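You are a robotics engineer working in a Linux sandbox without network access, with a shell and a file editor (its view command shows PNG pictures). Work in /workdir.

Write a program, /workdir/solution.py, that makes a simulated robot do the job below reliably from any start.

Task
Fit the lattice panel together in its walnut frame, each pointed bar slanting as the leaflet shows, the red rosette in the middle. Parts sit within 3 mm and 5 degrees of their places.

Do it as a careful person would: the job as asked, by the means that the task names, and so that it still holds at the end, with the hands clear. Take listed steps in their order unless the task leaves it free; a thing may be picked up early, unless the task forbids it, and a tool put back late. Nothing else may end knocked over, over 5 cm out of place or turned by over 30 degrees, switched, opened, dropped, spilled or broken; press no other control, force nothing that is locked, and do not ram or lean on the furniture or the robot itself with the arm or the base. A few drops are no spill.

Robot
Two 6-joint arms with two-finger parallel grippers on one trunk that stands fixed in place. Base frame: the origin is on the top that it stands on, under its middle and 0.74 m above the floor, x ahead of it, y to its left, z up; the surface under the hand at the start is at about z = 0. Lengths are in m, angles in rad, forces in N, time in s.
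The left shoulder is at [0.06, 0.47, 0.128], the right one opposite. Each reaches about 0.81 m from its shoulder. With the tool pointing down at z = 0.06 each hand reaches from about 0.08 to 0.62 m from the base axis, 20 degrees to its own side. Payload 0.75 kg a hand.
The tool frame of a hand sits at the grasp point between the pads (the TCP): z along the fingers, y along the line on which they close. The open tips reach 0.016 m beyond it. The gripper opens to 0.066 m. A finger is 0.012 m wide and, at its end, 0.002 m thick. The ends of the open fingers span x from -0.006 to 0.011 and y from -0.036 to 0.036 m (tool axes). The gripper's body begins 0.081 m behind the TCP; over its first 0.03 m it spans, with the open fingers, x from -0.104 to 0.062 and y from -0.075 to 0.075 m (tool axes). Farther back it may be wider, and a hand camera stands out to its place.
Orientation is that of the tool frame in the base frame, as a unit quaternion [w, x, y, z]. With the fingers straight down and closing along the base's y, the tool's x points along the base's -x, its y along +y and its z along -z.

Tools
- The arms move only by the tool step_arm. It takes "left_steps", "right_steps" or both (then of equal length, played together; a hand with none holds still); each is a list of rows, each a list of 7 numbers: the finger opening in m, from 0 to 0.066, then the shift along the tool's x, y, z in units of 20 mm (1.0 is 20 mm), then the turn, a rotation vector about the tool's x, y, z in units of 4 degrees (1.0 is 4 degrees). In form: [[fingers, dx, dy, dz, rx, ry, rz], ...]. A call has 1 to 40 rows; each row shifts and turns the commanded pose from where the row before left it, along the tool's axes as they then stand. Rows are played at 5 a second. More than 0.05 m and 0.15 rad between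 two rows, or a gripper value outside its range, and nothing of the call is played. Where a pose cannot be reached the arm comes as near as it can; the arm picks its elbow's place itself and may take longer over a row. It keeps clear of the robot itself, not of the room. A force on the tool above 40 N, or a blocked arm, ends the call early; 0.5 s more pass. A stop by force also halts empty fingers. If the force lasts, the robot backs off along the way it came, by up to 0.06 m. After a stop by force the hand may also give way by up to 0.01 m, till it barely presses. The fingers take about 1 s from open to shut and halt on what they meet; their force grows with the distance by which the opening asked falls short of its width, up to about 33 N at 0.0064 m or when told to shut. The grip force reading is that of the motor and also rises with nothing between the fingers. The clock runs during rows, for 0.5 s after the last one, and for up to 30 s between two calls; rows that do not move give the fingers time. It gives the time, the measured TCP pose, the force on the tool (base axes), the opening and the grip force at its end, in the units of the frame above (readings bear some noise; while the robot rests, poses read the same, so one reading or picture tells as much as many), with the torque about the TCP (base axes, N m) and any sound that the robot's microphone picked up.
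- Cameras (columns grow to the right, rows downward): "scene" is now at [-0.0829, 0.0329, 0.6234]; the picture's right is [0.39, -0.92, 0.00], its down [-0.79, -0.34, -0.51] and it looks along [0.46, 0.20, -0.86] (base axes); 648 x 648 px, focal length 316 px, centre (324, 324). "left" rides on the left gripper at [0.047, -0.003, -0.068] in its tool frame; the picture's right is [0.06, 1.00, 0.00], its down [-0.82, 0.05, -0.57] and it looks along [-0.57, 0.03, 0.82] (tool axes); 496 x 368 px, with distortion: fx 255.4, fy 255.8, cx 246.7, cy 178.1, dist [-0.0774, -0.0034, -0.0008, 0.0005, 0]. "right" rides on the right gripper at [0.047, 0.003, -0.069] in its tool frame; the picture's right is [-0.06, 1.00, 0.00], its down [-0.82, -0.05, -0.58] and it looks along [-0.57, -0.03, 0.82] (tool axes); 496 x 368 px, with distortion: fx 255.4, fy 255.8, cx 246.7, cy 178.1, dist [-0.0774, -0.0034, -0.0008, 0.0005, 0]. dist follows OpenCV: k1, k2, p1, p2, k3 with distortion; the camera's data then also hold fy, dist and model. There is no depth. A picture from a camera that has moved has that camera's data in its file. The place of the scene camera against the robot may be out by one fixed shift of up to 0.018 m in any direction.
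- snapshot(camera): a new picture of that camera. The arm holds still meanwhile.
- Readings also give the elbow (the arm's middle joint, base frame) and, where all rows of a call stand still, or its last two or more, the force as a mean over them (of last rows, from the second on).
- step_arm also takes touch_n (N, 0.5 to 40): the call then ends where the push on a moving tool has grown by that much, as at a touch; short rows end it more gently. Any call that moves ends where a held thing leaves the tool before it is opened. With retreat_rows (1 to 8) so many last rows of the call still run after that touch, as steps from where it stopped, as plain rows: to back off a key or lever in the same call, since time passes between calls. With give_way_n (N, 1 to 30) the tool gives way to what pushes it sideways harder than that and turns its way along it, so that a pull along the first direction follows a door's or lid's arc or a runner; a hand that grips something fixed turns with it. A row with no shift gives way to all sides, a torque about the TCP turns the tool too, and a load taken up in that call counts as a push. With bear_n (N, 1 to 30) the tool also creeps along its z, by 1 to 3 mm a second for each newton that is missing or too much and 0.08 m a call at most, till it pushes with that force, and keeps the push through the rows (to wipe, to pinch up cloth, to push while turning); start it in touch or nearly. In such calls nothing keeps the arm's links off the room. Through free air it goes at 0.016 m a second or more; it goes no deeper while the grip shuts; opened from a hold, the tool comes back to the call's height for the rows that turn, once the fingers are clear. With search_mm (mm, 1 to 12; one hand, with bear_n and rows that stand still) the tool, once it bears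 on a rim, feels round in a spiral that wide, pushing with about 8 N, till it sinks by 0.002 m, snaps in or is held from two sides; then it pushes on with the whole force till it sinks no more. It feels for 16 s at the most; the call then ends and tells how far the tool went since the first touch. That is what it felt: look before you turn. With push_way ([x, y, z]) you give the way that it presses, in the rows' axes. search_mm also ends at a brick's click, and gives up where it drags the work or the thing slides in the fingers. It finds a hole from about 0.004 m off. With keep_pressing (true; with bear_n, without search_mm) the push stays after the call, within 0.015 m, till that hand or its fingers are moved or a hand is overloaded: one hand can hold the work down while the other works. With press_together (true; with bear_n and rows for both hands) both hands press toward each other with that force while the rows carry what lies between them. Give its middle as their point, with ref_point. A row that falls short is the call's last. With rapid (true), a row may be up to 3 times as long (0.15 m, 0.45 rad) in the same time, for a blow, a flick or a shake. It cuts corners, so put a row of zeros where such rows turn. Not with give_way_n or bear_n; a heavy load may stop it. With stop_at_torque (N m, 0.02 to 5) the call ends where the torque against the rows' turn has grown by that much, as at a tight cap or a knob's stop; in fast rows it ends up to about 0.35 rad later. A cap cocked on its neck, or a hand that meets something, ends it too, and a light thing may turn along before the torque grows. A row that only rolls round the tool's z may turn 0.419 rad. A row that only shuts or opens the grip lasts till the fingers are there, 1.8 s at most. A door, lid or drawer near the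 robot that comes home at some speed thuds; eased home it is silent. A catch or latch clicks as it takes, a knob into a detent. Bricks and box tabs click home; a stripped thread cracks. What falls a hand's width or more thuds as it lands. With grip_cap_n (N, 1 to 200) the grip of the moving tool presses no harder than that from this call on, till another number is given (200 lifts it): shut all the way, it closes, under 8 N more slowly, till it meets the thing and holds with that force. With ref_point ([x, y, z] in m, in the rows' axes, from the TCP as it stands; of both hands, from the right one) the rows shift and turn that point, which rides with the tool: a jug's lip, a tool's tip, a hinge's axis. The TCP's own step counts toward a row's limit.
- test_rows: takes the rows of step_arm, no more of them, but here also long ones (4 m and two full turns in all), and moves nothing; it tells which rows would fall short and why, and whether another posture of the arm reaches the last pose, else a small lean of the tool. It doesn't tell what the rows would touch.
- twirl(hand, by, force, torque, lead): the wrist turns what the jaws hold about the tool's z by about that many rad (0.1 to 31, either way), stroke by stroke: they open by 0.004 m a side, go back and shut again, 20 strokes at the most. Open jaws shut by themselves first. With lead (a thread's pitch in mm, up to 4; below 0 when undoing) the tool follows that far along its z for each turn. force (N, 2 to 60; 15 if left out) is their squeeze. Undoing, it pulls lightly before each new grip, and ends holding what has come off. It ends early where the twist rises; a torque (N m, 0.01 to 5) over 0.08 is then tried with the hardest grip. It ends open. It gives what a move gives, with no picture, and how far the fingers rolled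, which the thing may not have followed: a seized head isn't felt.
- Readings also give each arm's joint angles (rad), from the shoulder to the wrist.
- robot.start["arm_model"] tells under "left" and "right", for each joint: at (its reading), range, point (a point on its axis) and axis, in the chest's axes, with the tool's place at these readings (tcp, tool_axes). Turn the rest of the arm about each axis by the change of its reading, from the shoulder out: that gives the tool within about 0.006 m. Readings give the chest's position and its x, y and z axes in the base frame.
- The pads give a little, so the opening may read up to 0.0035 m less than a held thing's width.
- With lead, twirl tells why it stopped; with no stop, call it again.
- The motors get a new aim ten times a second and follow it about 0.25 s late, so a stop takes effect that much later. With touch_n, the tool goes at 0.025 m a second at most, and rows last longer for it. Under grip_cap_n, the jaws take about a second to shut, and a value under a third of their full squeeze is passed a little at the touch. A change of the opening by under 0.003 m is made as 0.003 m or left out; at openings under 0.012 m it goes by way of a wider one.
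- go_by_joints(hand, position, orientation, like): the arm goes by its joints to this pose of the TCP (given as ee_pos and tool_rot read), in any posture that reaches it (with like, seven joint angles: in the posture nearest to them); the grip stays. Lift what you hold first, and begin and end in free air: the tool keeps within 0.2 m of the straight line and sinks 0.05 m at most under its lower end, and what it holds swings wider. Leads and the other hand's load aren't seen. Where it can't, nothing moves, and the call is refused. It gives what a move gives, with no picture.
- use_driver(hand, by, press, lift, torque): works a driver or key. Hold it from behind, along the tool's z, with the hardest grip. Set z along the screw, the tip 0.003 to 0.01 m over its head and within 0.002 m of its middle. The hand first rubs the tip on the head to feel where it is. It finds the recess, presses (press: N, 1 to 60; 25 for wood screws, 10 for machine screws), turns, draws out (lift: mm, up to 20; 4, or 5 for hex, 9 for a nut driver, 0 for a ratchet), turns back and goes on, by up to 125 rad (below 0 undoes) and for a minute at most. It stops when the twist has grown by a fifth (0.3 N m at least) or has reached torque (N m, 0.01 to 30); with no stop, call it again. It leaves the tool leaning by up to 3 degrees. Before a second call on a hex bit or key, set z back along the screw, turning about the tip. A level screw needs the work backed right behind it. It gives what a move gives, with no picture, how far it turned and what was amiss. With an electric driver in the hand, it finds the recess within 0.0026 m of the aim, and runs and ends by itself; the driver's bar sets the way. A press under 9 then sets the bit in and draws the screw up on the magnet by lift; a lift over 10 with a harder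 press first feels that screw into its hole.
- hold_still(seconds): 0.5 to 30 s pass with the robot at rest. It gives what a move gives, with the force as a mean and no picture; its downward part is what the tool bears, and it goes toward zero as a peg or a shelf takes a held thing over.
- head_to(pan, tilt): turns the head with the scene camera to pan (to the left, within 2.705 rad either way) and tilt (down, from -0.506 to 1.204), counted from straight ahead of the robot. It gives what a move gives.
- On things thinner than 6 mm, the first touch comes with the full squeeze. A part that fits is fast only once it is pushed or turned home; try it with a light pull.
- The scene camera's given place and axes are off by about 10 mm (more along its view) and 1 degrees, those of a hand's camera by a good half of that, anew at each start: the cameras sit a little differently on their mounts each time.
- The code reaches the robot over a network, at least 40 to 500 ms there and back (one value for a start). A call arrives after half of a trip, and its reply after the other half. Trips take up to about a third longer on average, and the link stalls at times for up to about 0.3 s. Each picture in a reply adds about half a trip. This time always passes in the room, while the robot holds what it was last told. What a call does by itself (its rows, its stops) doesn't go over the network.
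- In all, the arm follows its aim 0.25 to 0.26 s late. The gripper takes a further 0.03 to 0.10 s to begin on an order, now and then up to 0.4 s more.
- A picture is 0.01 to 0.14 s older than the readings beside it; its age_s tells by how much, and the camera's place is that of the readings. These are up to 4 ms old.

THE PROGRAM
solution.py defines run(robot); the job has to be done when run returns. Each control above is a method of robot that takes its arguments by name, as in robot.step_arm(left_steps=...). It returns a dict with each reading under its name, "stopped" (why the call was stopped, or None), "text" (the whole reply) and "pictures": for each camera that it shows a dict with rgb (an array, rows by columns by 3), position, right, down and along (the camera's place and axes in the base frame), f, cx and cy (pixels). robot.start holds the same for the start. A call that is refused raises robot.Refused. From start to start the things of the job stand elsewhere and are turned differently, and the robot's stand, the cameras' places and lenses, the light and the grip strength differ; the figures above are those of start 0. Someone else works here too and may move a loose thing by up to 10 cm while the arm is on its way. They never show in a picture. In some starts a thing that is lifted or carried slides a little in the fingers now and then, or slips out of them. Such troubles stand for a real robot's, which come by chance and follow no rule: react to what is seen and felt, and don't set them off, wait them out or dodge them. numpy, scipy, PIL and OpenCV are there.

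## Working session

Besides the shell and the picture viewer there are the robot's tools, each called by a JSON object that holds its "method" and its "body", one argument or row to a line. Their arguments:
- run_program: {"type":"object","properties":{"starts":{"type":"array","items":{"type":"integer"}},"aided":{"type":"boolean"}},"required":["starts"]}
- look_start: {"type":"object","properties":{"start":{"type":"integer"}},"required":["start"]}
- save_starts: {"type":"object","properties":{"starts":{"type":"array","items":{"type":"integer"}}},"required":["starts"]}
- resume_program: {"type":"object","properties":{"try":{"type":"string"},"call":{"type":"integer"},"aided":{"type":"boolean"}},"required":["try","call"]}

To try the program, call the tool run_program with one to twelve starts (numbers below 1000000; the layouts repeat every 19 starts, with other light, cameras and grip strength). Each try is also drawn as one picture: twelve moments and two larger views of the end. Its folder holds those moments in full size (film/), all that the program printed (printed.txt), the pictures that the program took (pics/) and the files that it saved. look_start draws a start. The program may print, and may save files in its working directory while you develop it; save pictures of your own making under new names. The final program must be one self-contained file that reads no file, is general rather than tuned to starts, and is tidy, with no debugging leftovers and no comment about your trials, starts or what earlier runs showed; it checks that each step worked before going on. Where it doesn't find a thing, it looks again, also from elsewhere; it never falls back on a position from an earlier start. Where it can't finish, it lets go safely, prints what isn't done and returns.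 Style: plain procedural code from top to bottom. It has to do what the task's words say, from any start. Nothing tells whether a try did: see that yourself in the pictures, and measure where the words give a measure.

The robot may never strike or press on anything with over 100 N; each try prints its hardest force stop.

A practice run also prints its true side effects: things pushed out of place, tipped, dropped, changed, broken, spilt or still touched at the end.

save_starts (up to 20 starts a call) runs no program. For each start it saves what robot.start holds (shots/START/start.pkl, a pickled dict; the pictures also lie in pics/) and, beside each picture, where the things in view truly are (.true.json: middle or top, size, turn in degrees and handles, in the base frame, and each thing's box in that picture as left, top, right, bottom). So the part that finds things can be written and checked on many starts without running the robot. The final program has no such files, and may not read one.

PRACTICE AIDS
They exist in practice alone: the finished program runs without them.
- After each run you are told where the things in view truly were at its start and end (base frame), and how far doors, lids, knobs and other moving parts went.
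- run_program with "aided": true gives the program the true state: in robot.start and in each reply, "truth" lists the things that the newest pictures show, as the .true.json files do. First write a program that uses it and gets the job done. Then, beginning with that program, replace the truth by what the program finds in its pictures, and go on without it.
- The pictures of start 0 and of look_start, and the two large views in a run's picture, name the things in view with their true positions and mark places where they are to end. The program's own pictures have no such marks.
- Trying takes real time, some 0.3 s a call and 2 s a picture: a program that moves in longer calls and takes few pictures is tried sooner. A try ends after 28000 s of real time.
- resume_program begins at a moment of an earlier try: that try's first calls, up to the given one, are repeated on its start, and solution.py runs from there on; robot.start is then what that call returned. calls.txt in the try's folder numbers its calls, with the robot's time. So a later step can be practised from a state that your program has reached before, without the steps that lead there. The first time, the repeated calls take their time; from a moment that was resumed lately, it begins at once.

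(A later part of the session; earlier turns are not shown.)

```bash
cd /workdir; cat src/d_survey.py src/e_plan.py
```

```text
# ---------------------------------------------------------------- looking round and calibrating

# how large an arm's errors may be
ARM_SIGMA = np.r_[0.012, 0.012, 0.012, 0.03, 0.03, 0.06, 0.006, 0.006, 0.008, 0.01, 0.01, 0.01]
PANS = (0.45, 0.0, -0.45)


def scene_views(job):
    """Views of the whole table from the head, with both arms parked."""
    for arm in job['arms'].values():
        if not arm['parked']:
            park(job, arm)
    views = []
    for pan, fix in zip(PANS, job['fixes']):
        job['robot'].head_to(pan=pan, tilt=1.0)
        views.append(classified(undistorted(job['robot'].snapshot(camera='scene')['pictures']['scene'])))
        views[-1]['T'] = fix @ views[-1]['T']
    return views


def hand_views(job):
    """Views from high above of the table round each arm."""
    views = []
    for arm in job['arms'].values():
        for radius, bearing in ((0.2, 0.4), (0.42, 0.4), (0.42, -0.4), (0.2, -0.4), (0.2, -1.1), (0.42, -1.1)):
            T = ahead_of_shoulder(arm, radius, 0.27, bearing * np.sign(arm['points'][1, 1]))
            if np.isfinite(strain(job, arm, T[None])[0]) and travel(job, arm, T, OPEN):
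                views.append(look(job, arm))
    return views


def level(T, z=0.0):
    return flat(T[0, 3], T[1, 3], z, yaw_of(T))


def quarter_turn(T, like):
    """The turn by whole right angles that brings T's heading nearest to that of another pose."""
    return flat(0, 0, 0, np.round((yaw_of(like) - yaw_of(T)) / (np.pi / 2)) * np.pi / 2)


def frame_in(view, near):
    """The frame as a view of uncertain pose shows it, fitted with full freedom; None if it isn't found."""
    fits = []
    for _, T in find_things(view, 'frame', near, 0.11, 0.003, 0.05)[:1]:
        span = view['f'] * 0.012 / np.linalg.norm(view['T'][:3, 3] - T[:3, 3])
        for x, y in ((0, 0), (0.015, 0), (-0.015, 0), (0, 0.015), (0, -0.015)):
            body = dict(shape=SHAPES['frame'], T=T @ placed([x, y, 0]), sigma=np.r_[0.02, 0.02, 0.012, 0.04, 0.04, 0.06])
            for widest in (1.5, 2.5):
                fit([view], [body], [max(2, round(span * k)) for k in (widest, 1.5, 1, 0.5, 0.25, 0, 0)])
                if body['support'] > 0.7 and body['met'] > 30:
                    fits.append(dict(body))
            if any(body['support'] > 0.85 for body in fits):
                break
    return max(fits, key=lambda body: body['support'], default=None)


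def frame_on_table(views):
    found = [f for view in views for f in find_things(view, 'frame', *TABLE, 0.004, 0.35)]
    return max(found, key=lambda f: f[0])[1] if found else None


def adjust(job):
    """Finds the joints' offsets, the cameras' seats and the frame's place that best explain all sightings of the frame.
    False, with nothing changed, if they can't be explained."""
    arms = list(job['arms'].values())
    sigma = np.r_[ARM_SIGMA, ARM_SIGMA, 0.05, 0.05, 0.2]
    guess = job['frame']

    def misfit(z):
        x = z * sigma
        frame = guess @ flat(x[24], x[25], 0, x[26])
        out = [z]
        for k, arm in enumerate(arms):
            for _, read, seen, whiten in arm['sightings']:
                out.append(whiten @ twist_of(inv(true_camera(arm, read, x[12 * k:12 * k + 12]) @ seen) @ frame))
        return np.concatenate(out)

    result = least_squares(misfit, np.r_[arms[0]['errors'], arms[1]['errors'], 0, 0, 0] / sigma, max_nfev=15)
    note('adjust', [len(arm['sightings']) for arm in arms], 'worst %.1f %.1f' % (np.abs(result.fun[:27]).max(), np.abs(result.fun[27:]).max()))  #D
    if np.abs(result.fun).max() > 4.5:
        return False
    x = result.x * sigma
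    job['frame'] = guess @ flat(x[24], x[25], 0, x[26])
    for k, arm in enumerate(arms):
        arm['errors'] = x[12 * k:12 * k + 12]
    return True


def viewpoint(job, arm, bearing, back, height, aside):
    """A pose from which the hand's camera faces the frame, as near as the arm allows to the one asked for."""
    centre, shoulder = job['frame'][:2, 3], arm['points'][1, :2]
    way = np.arctan2(*(shoulder - centre)[::-1]) + bearing
    wanted = centre + back * np.array([np.cos(way), np.sin(way)])
    spots = table_grid(wanted, 0.2, 0.02).reshape(-1, 3)[:, :2]
    spots = spots[np.linalg.norm(spots - centre, axis=1) > 0.06]
    poses = np.array([flat(*spot, height, np.arctan2(*(spot - centre)[::-1]) + aside) @ placed([0, 0, 0], DOWN) for spot in spots])
    return poses[(strain(job, arm, poses) + np.linalg.norm(spots - wanted, axis=1) / 0.03).argmin()]


def calibrate(job, arm):
    """Looks at the frame from several sides to learn where the hand and its camera truly are.
    Where sightings disagree, the least clear ones are left out. False if too few remain."""
    for stand in ((0, 0.13, 0.16, 0), (-0.8, 0.09, 0.09, -0.3), (-1.6, 0.11, 0.15, 0), (0, 0.07, 0.08, 0.3),
                  (0.8, 0.11, 0.15, 0.3), (1.6, 0.09, 0.09, 0), (0, 0.18, 0.1, -0.3)):
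        if not travel(job, arm, viewpoint(job, arm, *stand), OPEN):
            continue
        view = look(job, arm)
        body = frame_in(view, job['frame'][:2, 3])
        if body is None:
            save('noframe', view)  #D
            continue
        quarter = quarter_turn(body['T'], job['frame'])
        cov = np.kron(np.eye(2), quarter[:3, :3].T) @ body['cov'] @ np.kron(np.eye(2), quarter[:3, :3])
        whiten = np.linalg.inv(np.linalg.cholesky(4 * cov + np.diag(np.r_[[3e-4] * 3, [1.5e-3] * 3] ** 2)))
        arm['sightings'].append((body['support'], arm['read'], inv(view['T']) @ body['T'] @ quarter, whiten))
        arm['sightings'].sort(key=lambda sighting: -sighting[0])
        while arm['sightings'] and not adjust(job):
            arm['sightings'].pop()
    return len(arm['sightings']) >= 4


def footprint_distance(kind, T, P):
    """How far points lie, seen from above, outside a thing of this kind at T."""
    _, length, width, _ = OUTLINES[SORT[kind]]
    local = np.abs(apply(inv(level(T)), P)[..., :2])
    if kind == 'rosette':
        return np.linalg.norm(local, axis=-1) - length
    off = local - [length, width]
    return np.linalg.norm(np.maximum(off, 0), axis=-1) + np.minimum(off.max(-1), 0)


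def off_frame(job, P):
    return footprint_distance('frame', job['frame'], P)


def free_room(job, P, but=None):
    """How far points on the table lie from the frame and the loose parts."""
    things = [dict(kind='frame', T=job['frame'])] + [p for p in job['parts'] if p is not but]
    return np.min([footprint_distance(t['kind'], t['T'], P) for t in things], axis=0)


def add_part(job, kind, T):
    """Lists a loose part, unless it is listed already."""
    if not any(FAMILY[p['kind']] == FAMILY[kind] and footprint_distance(p['kind'], p['T'], T[:3, 3]) < 0.011 for p in job['parts']):
        job['parts'].append(dict(kind=kind, T=T, tried=[]))


def parts_in(job, views, kind, least):
    """The poses at which the views show parts of this kind on the open table, the clearest first."""
    found = sorted((f for view in views for f in find_things(view, kind, *TABLE, 0.003, least)), key=lambda f: -f[0])
    return [T for _, T in found if easel_distance(job['easels'], T[:3, 3]) > 0 and off_frame(job, T[:3, 3]) > 0]


def take_stock(job, views):
    """Lists the parts that stand on the table, and maps what else is on it."""
    job['parts'] = []
    for kind in ('strip', 'bar', 'rosette'):
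        for T in parts_in(job, views, kind, 0.52):
            add_part(job, kind, T)
    grid = table_grid(*TABLE, CELL)
    other = (np.max([seen_at(view, grid)[..., MAT] for view in views], axis=0) < 0.3) & (free_room(job, grid) > 0.03)
    other = cv2.morphologyEx(other.astype(np.uint8), cv2.MORPH_OPEN, np.ones((2, 2), np.uint8))
    job['clutter'] = distance_map(cv2.morphologyEx(other, cv2.MORPH_CLOSE, np.ones((7, 7), np.uint8)) == 0)


def survey(job, from_hands=False):
    """Finds the frame and the loose parts anew. Gives the views that it took."""
    views = (hand_views(job) if from_hands else []) + scene_views(job)
    T = frame_on_table(views)
    if T is not None:
        job['frame'] = job['seen'] = T @ quarter_turn(T, job['frame'])
    take_stock(job, views)
    note('survey', job['frame'][:2, 3] * 1e3, [p['kind'] for p in job['parts']])  #D
    return views


def get_bearings(job):
    """Finds the frame and calibrates both hands and the scene camera on it. The scene views taken last, or None."""
    views = scene_views(job)
    for _ in range(5):
        job.update(easels=find_easels(views), frame=frame_on_table(views))
        for arm in job['arms'].values():
            arm.update(sightings=[], errors=np.zeros(12))
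        if job['frame'] is None:
            job['frame'] = frame_on_table(hand_views(job))
        agreed = job['frame'] is not None and all(calibrate(job, arm) for arm in job['arms'].values())
        before, views = views, scene_views(job)
        if not agreed:
            continue
        seen = [[frame_in(view, job['frame'][:2, 3]) for view in pair] for pair in zip(before, views)]
        shifts = [gap(a['T'] @ quarter_turn(a['T'], b['T']), b['T']) if b else np.ones(6) for a, b in seen if a]
        note('shifts', [mm(d) for d in shifts])  #D
        if min((np.hypot(d[0], d[1]) + 0.1 * abs(d[5]) for d in shifts), default=0) < 0.004:
            for k, (view, (_, body)) in enumerate(zip(views, seen)):
                if body is not None:
                    job['fixes'][k] = job['frame'] @ inv(body['T'] @ quarter_turn(body['T'], job['frame']))
                    view['T'] = job['fixes'][k] @ view['T']
            job.update(easels=find_easels(views), seen=job['frame'], home=job['frame'][:2, 3])
            return views
    return None


def read_leaflet(job, views):
    """The slant of the bar in each cell, as the leaflet shows it; None if it can't be made out, from the hands either."""
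    for _ in range(3):
        slants = sum((s for s in (read_slants(view, job['easels']) for view in views) if s is not None), np.zeros((3, 3)))
        note('slants', slants.ravel())  #D
        if np.abs(np.delete(slants, 4)).min() > 0.3:
            return slants
        views = hand_views(job) + scene_views(job)
    return None


def list_places(slants):
    """Where each part belongs, in the frame's axes."""
    places = [('lower', flat(x, 0, 0.0153, np.pi / 2)) for x in (0.032, -0.032)]
    places += [('upper', flat(0, y, 0.0153, 0)) for y in (0.032, -0.032)]
    places += [('rosette', flat(0, 0, 0.0193, np.pi / 4))]
    places += [('bar', flat(0.064 * (1 - r), 0.064 * (1 - c), 0.0153, -np.sign(slants[r, c]) * np.pi / 4))
               for r in range(3) for c in range(3) if (r, c) != (1, 1)]
    return [dict(kind=kind, T=T, done=False, jams=0) for kind, T in places]


# ---------------------------------------------------------------- choosing grasps

PITCHES = np.radians([0, 12, -12, 23, -23, 33, -33])
ROLLS = np.radians([0, 10, -10, 20, -20, 30, -30])
# per sort: where the fingertips take hold, along it and above its middle, their opening, and its tilt on entering the frame
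HOLDS = dict(strip=(0.07, -0.004, 0.026, 0.06), bar=(0, -0.004, 0.026, 0.12), rosette=(0, 0.002, OPEN, 0.17),
             flat_strip=(0, -0.0035, 0.036, 0), flat_bar=(0.026, -0.0035, 0.036, 0))
# per sort: how far its feet lie from its middle, along it and below it
FEET = dict(strip=(0.0965, 0.009), bar=(0.039, 0.009), rosette=(0.0195, 0.013))
# the middle between the fingertips, in tool axes
TIP = placed([0.0035, 0, 0.016])


def grasp(sort, pitch, roll=0.0):
    """The tool's pose in a part's own axes; the camera is over the part's +x end."""
    along, height, opening, _ = HOLDS[sort]
    height += 0.005 * abs(np.sin(pitch)) + (0.5 if sort == 'rosette' else 0.25) * opening * abs(np.sin(roll))
    return placed([along, 0, height], turn([roll, 0, 0]) @ turn([0, pitch, 0]) @ DOWN) @ inv(TIP)


def is_flat(part):
    return part['kind'].startswith('flat')


def headings(sort, T, ways):
    """The poses that are the same as T for a part of this sort; a round one is given in so many ways."""
    n = ways if sort == 'rosette' else 2
    return np.array([T @ flat(0, 0, 0, 2 * np.pi * k / n) for k in range(n)])


def panel_height(job, P):
    """How high the frame and the parts in it stand at each of these points."""
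    origin = np.r_[job['frame'][:2, 3], 3.0]
    down = P.reshape(-1, 3) - origin
    down /= np.linalg.norm(down, axis=1)[:, None]
    return np.maximum(origin[2] + down[:, 2] * cast(panel(job, job['frame']), origin, down)[0], 0).reshape(P.shape[:-1])


def picking(job, arm, part):
    """The strain of picking a part up, for each pitch of the tool; and the best heading and roll for each."""
    sort = SORT[part['kind']]
    poses = headings(sort, part['T'], 16)
    rolls = ROLLS[:1] if sort == 'rosette' else ROLLS
    Ts = poses[:, None, None] @ np.array([[grasp(sort, pitch, roll) for pitch in PITCHES] for roll in rolls])
    span = HOLDS[sort][2] / 2
    room = free_room(job, carried(Ts, [(x, y, 0.005) for x in (-0.005, 0.012) for y in (-span - 0.005, span + 0.005)]), part).min(-1)
    tips = carried(Ts, [(x, y, 0.016) for x in (-0.003, 0.009) for y in (-span - 0.003, -span, span, span + 0.003)])
    blocked = (panel_height(job, tips) - tips[..., 2]).max(-1)
    cost = strain(job, arm, np.stack([Ts, backed(Ts, 0.03)])).max(0) + (8 * np.abs(rolls) + 5 * (np.abs(rolls) > 0.4))[:, None]
    cost += np.clip(0.004 - room, 0, 0.012) / 0.001 + np.maximum(blocked, 0) / 0.002
    cost += 0.1 * (3 - (Ts[..., :3, :3] * tool(arm)[:3, :3]).sum((-1, -2)))
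    cost = cost.reshape(-1, len(PITCHES)) + np.where((PITCHES < 0) & is_flat(part), np.inf, 0)
    return cost.min(0), [(poses[k // len(rolls)], rolls[k % len(rolls)]) for k in cost.argmin(0)]


def entering(job, arm, place, grasps):
    """The strain of fitting a part into its place, by heading and grasp; and the headings."""
    sort = SORT[place['kind']]
    poses = headings(sort, place['T'], 4)
    stages = np.array([leaning(sort, -0.002, 0, 0.018, 0, 0), leaning(sort, 0.002, 0, 0, HOLDS[sort][3], 0)])
    return strain(job, arm, (job['frame'] @ poses)[None, :, None] @ stages[:, None, None] @ grasps).max(0), poses


def leaning(sort, back, side, sink, tilt, sway):
    """A part's pose against its seat: the foot of its leading end drawn back, aside and sunk below the strips' tops,
    and the rest tilted up and swung about that foot."""
    length, half = FEET[sort]
    return placed([length - back, side, 0.018 - half - sink], turn([0, 0, sway]) @ turn([0, tilt, 0])) @ placed([-length, 0, half])


def resting_spots(job, part):
    """Poses on the free table where a part could be set down to be gripped anew, and the strain for lack of room at each."""
    sort = SORT[part['kind']]
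    _, length, _, height = OUTLINES[sort]
    along = HOLDS[sort][0]
    spots = np.array([flat(x, y, height / 2, yaw) for x in np.arange(0.13, 0.5, 0.025) for y in np.arange(-0.3, 0.31, 0.025)
                      for yaw in np.arange(6) * np.pi / 6])
    reach = 0.036 if sort == 'rosette' else 0.018
    fingers = [(x, y, 0) for x in (-along, along) for y in (-reach, reach)]
    P = carried(spots, [(x, 0, 0) for x in np.linspace(-length, length, 9)] + fingers)
    room = np.min([free_room(job, P, part), easel_distance(job['easels'], P) - 0.01, on_map(job['clutter'], P)], axis=0).min(-1)
    return spots[room > 0.012], np.maximum(0.03 - room[room > 0.012], 0) / 0.005


def handing_on(job, part, place, arm, grasps):
    """For each grasp, the least strain of setting the part down where some arm can take it on to the place, and that pose."""
    sort = SORT[part['kind']]
    spots, cramped = resting_spots(job, part)
    if not len(spots):
        return np.full(len(grasps), np.inf), [None] * len(grasps)
    spots = np.stack([spots, spots @ flat(0, 0, 0, np.pi)])
    later = np.array([grasp(sort, pitch) for pitch in PITCHES])
    onward = np.full(spots.shape[1], 1000.0)
    for other in job['arms'].values():
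        fitting = entering(job, other, place, later)[0].min(0) + 4 * np.abs(PITCHES)
        onward = np.minimum(onward, (strain(job, other, spots[:, :, None] @ later).min(0) + fitting).min(-1))
    cost = (strain(job, arm, spots[:, :, None] @ grasps) + (onward + cramped)[:, None]).reshape(-1, len(grasps))
    return cost.min(0), spots.reshape(-1, 4, 4)[cost.argmin(0)]


def on_frame(job, part):
    length = OUTLINES[SORT[part['kind']]][1]
    return off_frame(job, apply(part['T'], [(x, 0, 0) for x in (-length, 0, length)])).min() < -0.005


def next_move(job, places):
    """Which loose part to take next, with which arm and pitch, and for which of the places; None if no part can be reached.
    A part that lies on the frame comes first, and one that lies on its side last."""
    kind = places[0]['kind']
    parts = [p for p in job['parts'] if p['kind'] in (kind, SORT[kind], 'flat_' + SORT[kind]) and len(p['tried']) < 6]
    parts = [p for p in parts if on_frame(job, p)][:1] or [p for p in parts if not is_flat(p)] or parts
    arms = list(job['arms'].values())
    if not parts:
        return None
    grasps = np.array([grasp(SORT[kind], pitch) for pitch in PITCHES])
    picks = np.array([[picking(job, arm, part)[0] + 4 * np.abs(PITCHES) + 0.5 * arm['parked'] for arm in arms] for part in parts])
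    for pick, part in zip(picks, parts):
        for hand, pitch in part['tried']:
            pick += 3
            pick[list(job['arms']).index(hand)] += 2 + 4 * (PITCHES == PITCHES[pitch])
    fits = np.array([[entering(job, arm, place, grasps)[0].min(0) for arm in arms] for place in places])
    direct = picks[:, None] + fits[None]
    cost = np.minimum(direct.min((2, 3)), 12 + np.minimum(picks.min((1, 2))[:, None] + fits.min((1, 2)), 1000))
    for i, j in sorted(zip(*linear_sum_assignment(cost)), key=lambda pair: cost[pair]):
        ways, place = picks[i] if is_flat(parts[i]) else direct[i, j], places[j]
        if ways.min() > cost[i, j]:
            relayed = np.array([pick + handing_on(job, parts[i], place, arm, grasps)[0] for pick, arm in zip(picks[i], arms)])
            if relayed.min() + 4 < ways.min():
                ways = relayed
        if ways.min() < 1000:
            a, p = np.unravel_index(ways.argmin(), ways.shape)
            note('move', parts[i]['kind'], parts[i]['T'][:3, 3] * 1e3, '->', place['T'][:2, 3] * 1e3, arms[a]['hand'], 'pitch %.0f' % np.degrees(PITCHES[p]), 'cost %.1f direct %.1f' % (ways.min(), direct[i, j].min()))  #D
            return dict(part=parts[i], arm=arms[a], pitch=p, place=place, direct=ways.min() == direct[i, j].min())
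    return None
```

```bash
cd /workdir; cat src/f_see.py
```

```text
# ---------------------------------------------------------------- looking closely

# the middle of the pads, in tool axes, about which a held part pivots
PAD = np.array([0.003, 0, 0.010])
# how far a part may be from where it is expected: just gripped, held, slid in the fingers, seated, let go, standing, fallen,
# offered by the other hand
FRESH = np.array([0.0015, 0.0015, 0.001, 0.015, 0.01, 0.012])
STEADY = np.array([0.0004, 0.0002, 0.0002, 0.002, 0.015, 0.002])
SLID = np.array([0.004, 0.0005, 0.004, 0.005, 0.08, 0.005])
SEATED = np.array([0.0004, 0.0004, 0.0002, 0.01, 0.002, 0.004])
RELEASED = np.array([0.0007, 0.0007, 0.003, 0.02, 0.03, 0.01])
STANDING = np.array([0.008, 0.004, 0.003, 0.012, 0.012, 0.06])
FALLEN = np.array([0.008, 0.005, 0.005, 0.15, 0.12, 0.08])
OFFERED = np.array([0.008, 0.004, 0.0045, 0.036, 0.036, 0.036])
# how far a held part may have slid down and swung in the fingers, the likeliest first
SLIDES = [(0, 0), (0, -0.07), (0, 0.07), (0.005, 0), (0, -0.15), (0, 0.15), (0.01, 0)]
SLIDES += [(0, angle * sign) for angle in (0.25, 0.4, 0.6, 0.85) for sign in (-1, 1)]


def panel(job, T):
    """The frame at T and the parts in it, as bodies to be fitted."""
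    return [dict(shape=SHAPES['frame'], T=T, sigma=np.array([0.004, 0.004, 0.002, 0.006, 0.006, 0.02]))] + [
        dict(shape=SHAPES[p['kind']], T=T @ p['T'], sigma=SEATED, rides=True, place=p) for p in job['places'] if p['done']]


def fixed(bodies):
    """These bodies as ones that only hide others and aren't fitted."""
    return [dict(shape=b['shape'], T=b['T']) for b in bodies]


def see_panel(job, view, others=()):
    """Fits the frame and the parts in it to the view, from its last pose or from anywhere near it. The bodies, or None."""
    best, support = None, 0
    for attempt in range(3):
        near = level(job['seen'], job['seen'][2, 3])
        if attempt == 2:
            for _, T in find_things(view, 'frame', near[:2, 3], 0.11, 0.003, 0.2)[:1]:
                near = T @ quarter_turn(T, near)
        bodies = panel(job, near)
        e = fit([view], bodies + fixed(others), (24, 16, 10, 6, 3, 2) if attempt else (12, 6, 3, 2))  #D
        fit([view], bodies + fixed(others), (24, 16, 10, 6, 3, 2) if attempt else (12, 6, 3, 2))  #F
        share = sum(b['met'] for b in bodies) / (sum(b['shown'] for b in bodies) + 3)
        if attempt == 0:  #D
            DBG['panel'] = e, '%.2f %.0f' % (share, sum(b['met'] for b in bodies))  #D
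        if share > support and bodies[0]['met'] > 10:
            best, support = bodies, share
            DBG['panel'] = e, '%.2f %.0f' % (share, sum(b['met'] for b in bodies)) + '*' * attempt  #D
        if support > 0.72:
            break
    if support < 0.55:
        note('NO PANEL', DBG['panel'][1])  #D
        save('nopanel', view, DBG['panel'][0])  #D
        return None
    job['seen'] = best[0]['T']
    if np.linalg.norm(job['seen'][:2, 3] - job['frame'][:2, 3]) > 0.015:
        note('FRAME MOVED', mm(gap(job['frame'], job['seen'])))  #D
        job['home'] = job['seen'][:2, 3]
    job['frame'] = level(job['seen'])
    return best


def fitted(views, kind, T, sigma, others=(), held=False):
    """A part of this kind, fitted to the views from the pose T on."""
    body = dict(shape=SHAPES[kind], kind=kind, T=T, sigma=sigma * [1, 1, 1, 1, 1, kind != 'rosette'], held=held)
    body['e'] = fit(views, [body, *others], (6, 3, 2) if sigma is RELEASED else (12, 6, 3, 2, 2))  #D
    fit(views, [body, *others], (6, 3, 2) if sigma is RELEASED else (12, 6, 3, 2, 2))  #F
    return body


def merit(body):
    return body['met'] / (body['shown'] + 4)


def seated(view, bodies, place):
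    """A view's vote on a place: 1 if a part sits there, -1 if none does, -3 if one stands proud, 0 if it can't tell."""
    seat = bodies[0]['T'] @ place['T']
    body = fitted([view], place['kind'], seat, RELEASED, fixed(b for b in bodies if b.get('place') is not place))
    if body['shown'] < 7:
        DBG['seated'].append('.')  #D
        return 0
    off, length = twist_of(inv(seat) @ body['T']), FEET[SORT[place['kind']]][0]
    ends = np.array([[0, 0, 1, 0, -length, 0], [0, 0, 1, 0, length, 0]])
    proud = (ends @ off - 2 * np.sqrt(np.diag(ends @ body['cov'] @ ends.T))).max()
    DBG['seated'].append('%.2f/%.0f/%.1f' % (body['support'], body['shown'], proud * 1e3) if body['support'] > 0.4 else '-')  #D
    if body['support'] < 0.4 or np.abs(off[:2]).max() > 0.003:
        return -1
    return 0 if body['support'] < 0.58 else -3 if proud > 0.0023 else 1


def loose_only(view, family, known):
    """The view with everything taken for the mat but the fingers and this family's material away from the known parts."""
    blank = np.zeros_like(view['fingers'])
    for part in known:
        if FAMILY[part['kind']] == family:
            uv = np.clip(pixels(view, apply(part['T'], SHAPES[part['kind']]['points'])), -2000, 2000)
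            cv2.fillConvexPoly(blank, cv2.convexHull(uv.astype(np.int32)), 1)
    kept, own = np.zeros_like(view['likely']), OUTLINES[family][0]
    kept[..., own] = view['likely'][..., own] * (1 - blank)[..., None]
    kept[..., BLACK] = view['likely'][..., BLACK]
    kept[..., MAT] = (view['likely'] - kept).sum(-1)
    return dict(view, likely=kept)


def buried(job, body):
    """True if a fitted part would lie inside the panel, the table or a leaflet."""
    spine = apply(body['T'], np.linspace(-0.8, 0.8, 9)[:, None] * [OUTLINES[SORT[body['kind']]][1], 0, 0])
    return ((spine[:, 2] < panel_height(job, spine)) | (easel_distance(job['easels'], spine) < 0)).mean() > 0.3


def righted(body):
    """A fitted strip or bar that has rolled far over, told anew as the standing or flat one that it is."""
    family, rolls = FAMILY[body['kind']], round(np.arctan2(body['T'][2, 1], body['T'][2, 2]) / (np.pi / 2))
    if family == 'rosette' or rolls == 0:
        return body
    lies = is_flat(body) == (rolls % 2 == 0)
    return dict(body, kind='flat_' + family if lies else family, T=body['T'] @ twist([0, 0, 0, -rolls * np.pi / 2, 0, 0]))


def find_fallen(job, views, family, near, half, but=None):
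    """The best fit to a hand's views of an unlisted part that stands or lies, level or aslant, on the table or on the panel;
    None if there is none."""
    length = OUTLINES[family][1]
    known, bodies = [p for p in job['parts'] if p is not but], []
    if off_frame(job, np.r_[near, 0]) < length + half:
        seen = [see_panel(job, view) for view in views]
        views = [dict(view, T=job['seen'] @ inv(b[0]['T']) @ view['T']) if b else view for view, b in zip(views, seen)]
        known += [dict(kind=p['kind'], T=job['seen'] @ p['T']) for p in job['places'] if p['done']]
        bodies = fixed(panel(job, job['seen']))
    bare, fits = [loose_only(view, family, known) for view in views], []
    leans = [(0, 0.01 / length), (0, -0.01 / length), (0.4, 0), (-0.4, 0)]
    for kind in sorted({family, 'flat_' + family} & SHAPES.keys()):
        guesses = [T for view in bare for base in np.arange(5) * 0.008
                   for _, T in find_things(view, kind, near, half, 0.002, 0.2, base)[:1]]
        level_fits = sorted((fitted(views, kind, T, FALLEN, bodies) for T in guesses), key=merit)
        aslant = [b['T'] @ twist([0, 0, 0, *lean, 0]) for b in level_fits[-2:] for lean in leans]
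        fits += level_fits + [fitted(views, kind, T, FALLEN, bodies) for T in aslant]
    best = max((righted(body) for body in fits if not buried(job, body)), key=merit, default=None)
    if best:  #D
        note('fallen', best['kind'], best['T'][:3, 3] * 1e3, 'yaw %.0f' % np.degrees(yaw_of(best['T'])), 'lean', np.degrees(turn_of(level(best['T'])[:3, :3].T @ best['T'][:3, :3]))[:2], 'support %.2f met %.0f' % (best['support'], best['met']), 'n', DBG['n'] + 1, true_part(family, best['T']))  #D
    for k, view in enumerate(views):  #D
        save('fallen', view, best and best['e'] and {key: x[best['e']['view'] == k] for key, x in best['e'].items()})  #D
    return best if best and best['support'] > 0.62 and best['met'] > 16 else None


def notch_side(view, T):
    """Above 0 if a strip's notches are on top, below 0 if they are underneath: how much darker it is there than next to them."""
    near = np.sign(apply(inv(T), view['T'][:3, 3])[1])
    xs = np.array([-0.032, 0.032])[:, None] + np.r_[-0.003:0.003:5j, -0.015, -0.012, 0.012, 0.015]
    darker = []
    for y, z in ((-0.002, 0.009), (0.004, -0.005)):
        uv = pixels(view, apply(T, np.stack(np.broadcast_arrays(xs, near * y, z), -1)))
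        light = np.log(sample(view['rgb'], uv)[..., 0] + 8)
        in_sight = (sample(1 - view['fingers'][..., None], uv) > 0).all((1, 2))
        darker.append((np.minimum(light[:, 5:7].mean(1), light[:, 7:].mean(1)) - light[:, :5].mean(1))[in_sight].max(initial=0))
    note('notch %.2f %.2f' % tuple(darker), [t['tilt'] for t in truth('maple') if np.linalg.norm(t['centre'][:2] - T[:2, 3]) < 0.02])  #D
    return darker[0] - darker[1]


def locate(job, arm, part, half, enough):
    """Looks at a loose part from close by and corrects its pose and kind; if the fit has not enough support,
    it looks from a second place too. False if the part isn't there."""
    view = look(job, arm)
    sort, family, near = SORT[part['kind']], FAMILY[part['kind']], part['T'][:2, 3]
    found = [T for _, T in find_things(view, sort, near, half, 0.0015, 0.4) if off_frame(job, T[:3, 3]) > 0]
    before = job['seen']
    bodies = fixed(see_panel(job, view) or []) if on_frame(job, part) else []
    fits = []
    for T in sorted(found, key=lambda T: np.linalg.norm(T[:2, 3] - near))[:2] + [job['seen'] @ inv(before) @ part['T']]:
        shifts = (0, 0.006, -0.006) if family == 'strip' else (0,)
        body = max((fitted([view], part['kind'], T @ placed([x, 0, 0]), STANDING, bodies) for x in shifts), key=merit)
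        note('locate', part['kind'], mm(gap(part['T'], body['T'])), 'support %.2f met %.0f' % (body['support'], body['met']))  #D
        save('locate', view, body['e'])  #D
        if body['support'] > 0.6 and body['met'] > 8 and not buried(job, body):
            fits.append(body)
            if body['support'] > 0.8:
                break
    best = max(fits, key=merit, default=None)
    if best is None or best['support'] < enough:
        stands = np.array([tool(arm) @ placed([-0.03, y, 0]) for y in (0.045, -0.045)])
        aside = np.abs([apply(inv(T), part['T'][:3, 3])[1] for T in stands])
        glide(job, arm, [stands[(strain(job, arm, stands) + aside / 0.01).argmin()]], OPEN)
        other = find_fallen(job, [view, look(job, arm)], family, near, max(half, 0.03), part)
        best = other if other and (best is None or merit(other) > merit(best) + 0.05) else best
    if best is None:
        return False
    part['T'] = level(best['T'], best['T'][2, 3]) if best['T'][2, 2] > np.cos(0.04) else best['T']
    if SORT[best['kind']] != sort:
        part['kind'] = best['kind']
    side = notch_side(view, best['T']) if part['kind'] == 'strip' else 0
    if abs(side) > 0.25:
        part['kind'] = 'lower' if side > 0 else 'upper'
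    return True


def note_hold(arm, kind, held, support=0.85):
    """Records what the hand holds, its pose in the tool's axes and how well its edges usually show."""
    arm.update(kind=kind, held=held, support=support, load=apply(held, SHAPES[kind]['points'][::25]))


def held_body(arm, held, sigma):
    return dict(shape=SHAPES[arm['kind']], T=tool(arm) @ held, held=True, pivot=apply(inv(held), PAD),
                sigma=sigma * [1, 1, 1, 1, 1, arm['kind'] != 'rosette'])


def see_held(arm, view, sigma, others=()):
    """Fits the held part to the view, also where it has slid or swung in the fingers, and takes note. False if it isn't seen."""
    best = held_body(arm, arm['held'], sigma)
    e = fit([view], [best, *others], (5, 3, 2) if sigma is STEADY else (16, 8, 4, 2, 2))  #D
    fit([view], [best, *others], (5, 3, 2) if sigma is STEADY else (16, 8, 4, 2, 2))  #F
    usual, first = arm['support'] if sigma is STEADY else 0.85, best['support']
    for down, swing_by in SLIDES:
        if best['support'] > (usual - 0.05 if abs(swing_by) < 0.2 else 0.65):
            break
        body = held_body(arm, placed(PAD + [0, 0, down], turn([0, swing_by, 0])) @ placed(-PAD) @ arm['held'], SLID)
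        e2 = fit([view], [body, *others], (12, 6, 3, 2))  #D
        fit([view], [body, *others], (12, 6, 3, 2))  #F
        needed = first + (0.05 if body['met'] > best['met'] + 1 else 0.15)
        if body['support'] > max(best['support'], needed) and body['met'] > 8:
            best = body
            e = e2  #D
    DBG['held'] = e, 'slid %s %.2f %.2f %.0f' % (mm(twist_of(inv(tool(arm) @ arm['held']) @ best['T'])), first, best['support'], best['met'])  #D
    if best['support'] < 0.45:
        return False
    note_hold(arm, arm['kind'], inv(tool(arm)) @ best['T'], max(best['support'], usual - 0.03 if sigma is STEADY else 0))
    return True


def inspect(job):
    """Looks at the panel from three sides and marks the places in which a part sits. Gives the views that showed it."""
    arm = min(job['arms'].values(), key=lambda arm: abs(arm['points'][1, 1] - job['frame'][1, 3]))
    views, votes = [], np.zeros(len(job['places']))
    for bearing in (-1.4, 0, 1.4):
        view = look(job, arm) if travel(job, arm, viewpoint(job, arm, bearing, 0.11, 0.12, 0), OPEN) else None
        bodies = view and see_panel(job, view)
        if bodies:
            views.append(view)
            DBG['seated'] = []  #D
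            votes += [seated(view, bodies, place) for place in job['places']]
            note('inspect', *DBG['seated'])  #D
            save('inspect', view, DBG['panel'][0])  #D
    for place, vote in zip(job['places'], votes):
        place['done'] = vote > 0 or (place['done'] and vote == 0)
    return views


def search(job, family, effort):
    """Looks for parts of this family all over the table and on the panel.
    With more effort it is less choosy and uses the hands' cameras too."""
    views = survey(job, effort > 1)
    for kind in (family, 'flat_' + family):
        for T in parts_in(job, views, kind, 0.52 - 0.06 * effort) if kind in SHAPES else []:
            if on_map(job['clutter'], table_grid(T[:2, 3], 0.016, 0.016)).min() > -0.015:
                add_part(job, kind, T)
    stray = find_fallen(job, inspect(job), family, job['frame'][:2, 3], 0.14)
    if stray:
        add_part(job, stray['kind'], stray['T'])
    note('search', effort, [(p['kind'], *(p['T'][:3, 3] * 1e3).astype(int).tolist()) for p in job['parts'] if FAMILY[p['kind']] == family], [int(p['done']) for p in job['places']])  #D
```

```bash
cd /workdir; cat src/g_place.py
```

```text
# ---------------------------------------------------------------- picking up and setting down

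# per sort: the least and the greatest opening that is read while it is held
WIDTHS = dict(strip=(0.004, 0.0105), bar=(0.004, 0.0105), rosette=(0.047, 0.058),
              flat_strip=(0.014, 0.0205), flat_bar=(0.014, 0.0205))


def hold_on(job, move):
    """The tool's pose for gripping the move's part where it now lies; None if it is out of reach."""
    cost, ways = picking(job, move['arm'], move['part'])
    T, roll = ways[move['pitch']]
    return T @ grasp(SORT[move['part']['kind']], PITCHES[move['pitch']], roll) if np.isfinite(cost[move['pitch']]) else None


def holding(arm):
    return arm['opening'] == 0 and WIDTHS[SORT[arm['kind']]][0] < arm['width'] < WIDTHS[SORT[arm['kind']]][1]


def let_go(job, arm, back=0.015):
    """Opens the fingers a little, draws them off the part and lifts the hand."""
    grip(job, arm, min(arm['width'] + (0.008 if arm['kind'] == 'rosette' else 0.013), OPEN), 2)
    arm['load'] = NOTHING
    glide(job, arm, [backed(tool(arm), back)], pace=back / 3)
    glide(job, arm, [raised(tool(arm), 0.035)], OPEN)


def approach(job, move):
    """Brings the open hand over the move's part, by sight. The pose for gripping it, or None."""
    arm, part = move['arm'], move['part']
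    wanted = part['kind'] if is_flat(part) else move['place']['kind']
    over = backed(hold_on(job, move), 0.03)
    sides = np.array([0.05, -0.05, 0.03, -0.03, 0] if part['kind'] == 'strip' else [0]) * (-1) ** len(part['tried'])
    stands = np.array([T @ placed([0, y, 0]) for y in sides for T in (backed(over, 0.03), raised(over, 0.03))])
    if not travel(job, arm, stands[(strain(job, arm, stands) + 0.1 * np.arange(len(stands)) ** 2).argmin()], OPEN):
        return None
    if not locate(job, arm, part, 0.04, 0.75 if len(part['tried']) < 2 else 0.95):
        job['parts'] = [p for p in job['parts'] if p is not part]
        return None
    opening = HOLDS[SORT[wanted]][2]
    for looks in range(5):
        if part['kind'] != wanted:
            part['tried'] = [] if part['kind'] in ('lower', 'upper') else part['tried']
            break
        T = hold_on(job, move)
        if T is None:
            break
        error = gap(tool(arm), backed(T, 0.03))
        if looks and np.linalg.norm(error * [1, 1, 1, 0.1, 0.1, 0.1]) < 0.006:
            return T
        far = np.linalg.norm(error[3:]) > 0.3
        moved = travel(job, arm, backed(T, 0.03), opening) if far else glide(job, arm, [backed(T, 0.03)], opening)
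        if not moved or not locate(job, arm, part, 0.012, 0.6):
            break
    return None


def fetch(job, move):
    """Finds the move's part, grips and lifts it. False if it was left where it was."""
    arm, part = move['arm'], move['part']
    part['tried'].append((arm['hand'], move['pitch']))
    T = approach(job, move)
    if T is None:
        return False
    if not glide(job, arm, [backed(T, 0.02), T], pace=0.007) or not (settle(job, arm, T, 0.002, 2) or len(part['tried']) > 1):
        note('BLOCKED', mm(gap(tool(arm), T)))  #D
        glide(job, arm, [backed(T, 0.04)])
        return False
    note('at grasp', mm(gap(tool(arm), T)), DBG['reply'][arm['hand'] + '_wrist_force'])  #D
    T = tool(arm)
    grip(job, arm, 0.0)
    note_hold(arm, part['kind'], inv(grasp(SORT[part['kind']], PITCHES[move['pitch']])))
    note('width %.1f' % (arm['width'] * 1e3))  #D
    if not holding(arm):
        let_go(job, arm)
        return False
    glide(job, arm, [raised(T, 0.03)], pace=0.008)
    view = look(job, arm)
    if holding(arm) and not see_held(arm, view, FRESH):
        note('NOT HELD', arm['width'], DBG.get('held', 'xx')[1])  #D
        save('notheld', view)  #D
        glide(job, arm, [T], pace=0.008)
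        let_go(job, arm)
        return False
    note('held', DBG.get('held', 'xx')[1], 'width %.1f' % (arm['width'] * 1e3))  #D
    save('held', view, DBG['held'][0] if holding(arm) else None)  #D
    job['parts'] = [p for p in job['parts'] if p is not part]
    return True


def set_down(job, arm, place):
    """Stands the held part on the free table, within reach for its way to the place. False if it ended anywhere else."""
    note('SET DOWN')  #D
    see_held(arm, look(job, arm), STEADY)
    for hold in (inv(arm['held']), grasp(SORT[arm['kind']], 0)):
        cost, spots = handing_on(job, arm, place, arm, hold[None])
        T = spots[0] @ hold if np.isfinite(cost[0]) else None
        if T is not None and holding(arm) and travel(job, arm, raised(T, 0.035)) and holding(arm):
            glide(job, arm, [raised(T, 0.006)], pace=0.008)
            glide(job, arm, [raised(T, -0.003)], pace=0.002)
            if holding(arm):
                add_part(job, arm['kind'], spots[0])
                let_go(job, arm)
                return True
    if holding(arm):
        P = apply(tool(arm), arm['load'])
        glide(job, arm, [raised(tool(arm), (panel_height(job, P) - P[:, 2]).max() - 0.003)], pace=0.004)
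        let_go(job, arm)
    return False


def meeting(job, giver, taker, sides, hold):
    """Where to hold a part that was picked up from its side so that the other hand can take it upright, from one of these sides:
    its pose, and the turn from that to upright. None if the hands can't meet."""
    best = np.inf, None
    across = taker['points'][1] - giver['points'][1]
    spots = np.array([flat(x, y, 0.14, yaw) for x in (0.25, 0.3, 0.35) for y in (0, -0.08, 0.08) for yaw in np.arange(12) * np.pi / 6])
    for side in sides:
        upright = flat(0, 0, 0, np.pi) @ twist([0, 0, 0, side * np.pi / 2, 0, 0])
        poses = spots @ twist([0, 0, 0, side * np.pi / 4, 0, 0])
        taking = poses @ upright @ hold
        facing = (poses @ upright)[:, :3, 2] @ across / np.linalg.norm(across)
        cost = strain(job, giver, poses @ inv(giver['held'])) + strain(job, taker, taking) + strain(job, taker, backed(taking, 0.1))
        cost = np.where(facing > 0.5, cost - 10 * facing, np.inf)
        if cost.min() < best[0]:
            best = cost.min(), (poses[cost.argmin()], upright)
    return best[1]


def hand_over(job, giver, kind):
    """Passes a part that was picked up from its side to the other hand, which takes it upright. The arm that has it afterwards."""
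    taker = next(arm for arm in job['arms'].values() if arm is not giver)
    hold, sides = grasp(SORT[kind], np.radians(23)), (1, -1)
    if SORT[kind] == 'strip':
        view = look(job, giver)
        notches = [[(x, y, 0.004) for x in (-0.034, -0.032, -0.03, 0.03, 0.032, 0.034)] for y in (0.005, -0.005)]
        light = sample(view['rgb'], pixels(view, apply(tool(giver) @ giver['held'], notches))).mean((1, 2))
        sides = (1,) if (light[0] < light[1]) == (kind == 'lower') else (-1,)
        note('notches', light, sides)  #D
    plan = meeting(job, giver, taker, sides, hold)
    note('HAND OVER', plan and (plan[0][:3, 3], np.degrees(yaw_of(plan[0]))))  #D
    if plan is None or not travel(job, giver, plan[0] @ inv(giver['held'])) or not holding(giver):
        return giver
    see_held(giver, look(job, giver), STEADY)
    T = tool(giver) @ giver['held'] @ plan[1]
    if not swing(job, taker, backed(T @ hold, 0.1), HOLDS[SORT[kind]][2]):
        return giver
    for distance in (0.06, 0.03, 0.03):
        glide(job, taker, [backed(T @ hold, distance)])
        view = look(job, taker)
        guesses = [T @ placed([x, y, 0]) for x in (0, -0.007, 0.007) for y in (0, -0.007, 0.007)]
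        body = max((fitted([view], kind, guess, OFFERED, held=True) for guess in guesses), key=merit)
        note('  offered', mm(twist_of(inv(T) @ body['T'])), 'support %.2f met %.0f' % (body['support'], body['met']), mm(gap(tool(taker), backed(T @ hold, distance))), 'n', DBG['n'] + 1)  #D
        save('offered', view, body['e'])  #D
        if body['support'] < 0.5 or not holding(giver):
            break
        T = body['T']
    else:
        if glide(job, taker, [backed(T @ hold, 0.02), T @ hold], pace=0.007) and settle(job, taker, T @ hold, 0.002, 2):
            grip(job, taker, 0.0)
            note_hold(taker, kind, inv(hold))
            note('  taken', taker['width'], giver['width'])  #D
            if holding(taker):
                let_go(job, giver, 0.08)
                see_held(taker, look(job, taker), FRESH)
                note('  held', DBG['held'][1])  #D
                return taker
            let_go(job, taker, 0.08)
            return giver
    glide(job, taker, [backed(tool(taker), 0.08)])
    return giver


# ---------------------------------------------------------------- fitting

# per sort: how far the leading foot is drawn back for entering
BACK = dict(strip=0.002, bar=0.003, rosette=0.003)
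# per sort: the tilt that keeps the leading foot in while the trailing one still feels for its place
LAST_TILT = dict(strip=0.035, bar=0.08, rosette=0.06)


def feet(job, arm, seat):
    """How far the leading and the trailing foot of the held part lie from where they belong, in the seat's axes."""
    length, half = FEET[SORT[arm['kind']]]
    points = np.array([[length, 0, -half], [-length, 0, -half]])
    return apply(inv(job['seen'] @ seat) @ tool(arm) @ arm['held'], points) - points


def watch(job, arm, seat):
    """Looks at the held part and the panel. Gives how far the part's feet are off, or None if either isn't seen."""
    if not holding(arm):
        return None
    view = look(job, arm)
    was = job['seen']  #D
    bodies = see_panel(job, view, [held_body(arm, arm['held'], STEADY)])
    if not see_held(arm, view, STEADY, fixed(bodies or [])) or bodies is None:
        note('NOT SEEN', DBG['held'][1])  #D
        save('lost', view, DBG['held'][0])  #D
        return None
    off = feet(job, arm, seat)
    save('watch', view, DBG['panel'][0], DBG['held'][0])  #D
    note('   feet', off[0] * 1e3, off[1] * 1e3, DBG['held'][1], 'frame', mm(twist_of(inv(was) @ job['seen']))[[0, 1, 2, 5]], DBG['panel'][1], 'n', DBG['n'], true_feet(job, arm, seat))  #D
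    return off


def pose_for(job, arm, seat, *lean):
    """The tool's pose that holds the part leaning so against its seat."""
    return job['seen'] @ seat @ leaning(SORT[arm['kind']], *lean) @ inv(arm['held'])


def feel(job, arm, seat, leans, pace=0.002):
    """Takes the held part through these poses against its seat and looks where its feet got to."""
    moved = glide(job, arm, [pose_for(job, arm, seat, *lean) for lean in leans], pace=pace)
    return watch(job, arm, seat) if moved else None


def sweep(n, cycles):
    """Shares of a way, each with a swing to and fro that dies down at the end."""
    t = np.arange(1, n + 1) / n
    return zip(t, np.sin(2 * np.pi * cycles * t) * np.minimum(1, 3 * (1 - t)))


def lead_in(job, arm, seat):
    """Lowers the tilted part until its leading foot is in. Where its feet then are, or None."""
    sort = SORT[arm['kind']]
    back, tilt = BACK[sort], HOLDS[sort][3]
    note('  hover')  #D
    for _ in range(4):
        off = feel(job, arm, seat, [(back, 0, -0.006, tilt, 0)], 0.008)
        if off is None:
            return None
        if (np.abs(off[0] - [-back, 0, 0.024]) < [0.0015, 0.0015, 0.0035]).all():
            break
    note('  lead')  #D
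    if sort == 'strip':
        leans = [(back, 0.0017 * w, 0.003 + 0.006 * t, tilt + 0.03 * t, 0) for t, w in sweep(24, 2)]
        off = feel(job, arm, seat, [(back, 0, 0.002, tilt, 0)] + leans)
    else:
        off = feel(job, arm, seat, [(back, 0, 0.009, tilt, 0)])
    if off is not None and off[0, 2] > 0.0128:
        note('  lead again')  #D
        off = feel(job, arm, seat, [(back + 0.001, 0.0022 * w, 0.008 + 0.003 * t, tilt + 0.03, 0) for t, w in sweep(20, 2)])
    return off if off is not None and off[0, 2] < 0.0135 else None


def trail_in(job, arm, seat, off, width, push):
    """Pushes the leading foot home and lowers the trailing one, which feels from side to side. Where the feet then are, or None."""
    sort = SORT[arm['kind']]
    length, tilt = 2 * FEET[sort][0], LAST_TILT[sort]
    sink = np.clip(0.018 - off[0, 2], 0.007, 0.009)
    poised = np.arcsin((sink + 0.003) / length)
    note('  home')  #D
    for extra in (0, 0.0015):
        off = feel(job, arm, seat, [(sink * poised - 0.0022 - extra, 0, sink, poised, 0)], 0.0015)
        if off is None or off[0, 2] > 0.0145:
            return None
        if off[0, 0] > -0.0004 - sink * poised:
            break
    note('  trail')  #D
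    side = np.clip(off[0, 1], -0.0005, 0.0005)
    leans = []
    for t, w in sweep(30, 2.5):
        lowered = min(1.4 * t, 1)
        deep, steep = sink + (0.012 - sink) * t, poised + (tilt - poised) * lowered
        leans.append((deep * steep - push, side, deep, steep, width * w / length))
    return feel(job, arm, seat, leans + [(0.016 * tilt - push / 2, side, 0.016, tilt, 0)])


def ease_in(job, arm, seat, off):
    """Frees a wedged bar: draws its leading foot up and works it down nearly level. Where the feet then are, or None."""
    note('  ease')  #D
    deep, side = 0.02 - off[1, 2], np.clip(off[:, 1].mean(), -0.0005, 0.0005)
    leans = [(-0.001, side, deep + 0.009 * t, 0.025 * (1 - t), 0.02 * w) for t, w in sweep(24, 3)]
    return feel(job, arm, seat, [(0, side, deep, 0.025, 0)] + leans)


def push_down(job, arm, seat, sink):
    """Levels the part and sinks it, where it now lies between the walls."""
    middle = np.clip(feet(job, arm, seat).mean(0), -0.0005, 0.0005)
    return glide(job, arm, [pose_for(job, arm, seat, -middle[0], middle[1], sink, 0, 0)], pace=0.002)


def enter(job, arm, seat):
    """One go at putting the held part in, its leading foot first. True if both feet are in."""
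    off = lead_in(job, arm, seat)
    for width, push in ((0.0017, 0.002), (0.0025, 0.003), (0.0032, 0.004)):
        if off is None or off[0, 2] > 0.0145:
            return False
        off = trail_in(job, arm, seat, off, width, push)
        if off is not None and arm['kind'] == 'bar' and 0.0125 < off[1, 2] < 0.0172:
            off = ease_in(job, arm, seat, off)
        if off is not None and off[:, 2].max() < 0.0148:
            note('  down')  #D
            off = watch(job, arm, seat) if push_down(job, arm, seat, 0.015) else None
            if off is not None and off[:, 2].max() < 0.0125:
                return True
    return False


def bring_back(job, arm, seat):
    """The frame creeps as parts are pushed home; draws it back by the part that is now in it."""
    drift = job['frame'][:2, 3] - job['home']
    if np.linalg.norm(drift) > 0.015:
        note('  back', drift * 1e3)  #D
        before = tool(arm)
        glide(job, arm, [placed([*(-drift * 0.012 / np.linalg.norm(drift)), 0]) @ before], pace=0.002)
        job['seen'] = placed([*gap(before, tool(arm))[:2], 0]) @ job['seen']
        watch(job, arm, seat)


def press_home(job, arm, seat):
    """Pushes a part that is in at both ends down to the floor, harder if need be. False if it is seen to stay high."""
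    bring_back(job, arm, seat)
    bottom = 0.0025 if arm['kind'] == 'rosette' else 0
    for extra in (0.0015, 0.005, 0.009):
        off = watch(job, arm, seat) if push_down(job, arm, seat, 0.018 - bottom + extra) else None
        high = 0 if off is None else off[:, 2].max() - bottom
        if not 0.003 < high < 0.0065:
            break
    return high < 0.0065


def insert(job, arm, place):
    """Fits the held part into its place, lets go of it and checks that it sits there. If it won't go in, the hand keeps it."""
    sort = SORT[arm['kind']]
    job['seen'], blind = job['frame'], 0
    for attempt in range(6):
        cost, seats = entering(job, arm, place, inv(arm['held'])[None])
        seat = seats[cost.argmin()]
        above = pose_for(job, arm, seat, BACK[sort], 0, -0.022, HOLDS[sort][3], 0)
        far = np.linalg.norm(gap(tool(arm), above) * [1, 1, 0, 0.06, 0.06, 0.06]) > 0.02
        if not np.isfinite(cost.min()) or not holding(arm) or (far and not travel(job, arm, above)):
            return
        if watch(job, arm, seat) is None:
            blind += 1
            if blind > 2 or not holding(arm):
                return
            survey(job)
            continue
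        entered = np.abs(feet(job, arm, seat)[:, :2]).max() < 0.015 and enter(job, arm, seat)
        if entered and (press_home(job, arm, seat) or attempt > 2):
            break
        note('  RETRY')  #D
        glide(job, arm, [raised(tool(arm), max(0.04 - feet(job, arm, seat)[:, 2].min(), 0))], pace=0.005)
    else:
        return
    note('  release', feet(job, arm, seat)[:, 2] * 1e3)  #D
    let_go(job, arm)
    view = look(job, arm)
    place['done'] = True
    bodies = see_panel(job, view)
    DBG['seated'] = []  #D
    place['done'] = bodies is not None and seated(view, bodies, place) > 0
    save('after', view, DBG['panel'][0])  #D
    note('  after', 'ok' if place['done'] else 'UNSEATED', *DBG['seated'], 'drift', (job['frame'][:2, 3] - job['home']) * 1e3)  #D


# ---------------------------------------------------------------- the job

def bring(job, move):
    """Takes a part one step on: into its place, or to where it can be gripped better. False if it went astray or wouldn't go in."""
    arm, place, jammed = move['arm'], move['place'], False
    if not fetch(job, move):
        return True
    sabotage(job, arm, place)  #D
    if holding(arm) and is_flat(arm):
        arm = hand_over(job, arm, place['kind'])
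    elif holding(arm) and move['direct']:
        insert(job, arm, place)
        jammed = holding(arm)
    place['jams'] += jammed
    safe = place['done'] or (holding(arm) and set_down(job, arm, place))
    arm['load'] = NOTHING
    return safe and not jammed


def assemble(job):
    """Fills the places in the leaflet's order, with a look at the whole panel after each kind of part."""
    effort = 0
    for _ in range(70):
        empty = [place for place in job['places'] if not place['done']]
        if not empty or max(place['jams'] for place in empty) > 3:
            return
        kind = empty[0]['kind']
        places = [place for place in empty if place['kind'] == kind]
        move = next_move(job, places)
        if move is None:
            if effort > 3:
                return
            search(job, SORT[kind], effort)
            effort += 1
        elif not bring(job, move):
            note('LOST', move['arm']['width'])  #D
            search(job, SORT[kind], 0)
        elif move['place']['done']:
            effort = 0
            if len(places) == 1:
                inspect(job)


def run(robot):
    robot = Spy(robot)  #D
    job = dict(robot=robot, arms={hand: make_arm(robot.start, hand) for hand in ('left', 'right')}, fixes=[np.eye(4)] * len(PANS),
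               easels=find_easels([classified(undistorted(robot.start['pictures']['scene']))]), places=[], parts=[])
    DBG['job'] = job  #D
    views = get_bearings(job)
    slants = read_leaflet(job, views) if views else None
    if views is None:
        print('Not done: the walnut frame was not found for certain, so no part was fitted.')
    elif slants is None:
        print('Not done: the leaflet could not be read, so no part was fitted.')
    else:
        job['places'] = list_places(slants)
        take_stock(job, views)
        note('stock', [p['kind'] for p in job['parts']])  #D
        guard(assemble, job)  #D
        assemble(job)  #F
        names = dict(lower='lower strip', upper='upper strip', rosette='rosette', bar='pointed bar')
        missing = [names[place['kind']] for place in job['places'] if not place['done']]
        print('Not done; still not in place: %s.' % ', '.join(missing) if missing else 'The panel is complete.')
    note('done', [int(p['done']) for p in job['places']])  #D
    for arm in job['arms'].values():
        park(job, arm)
    dump(job)  #D
```

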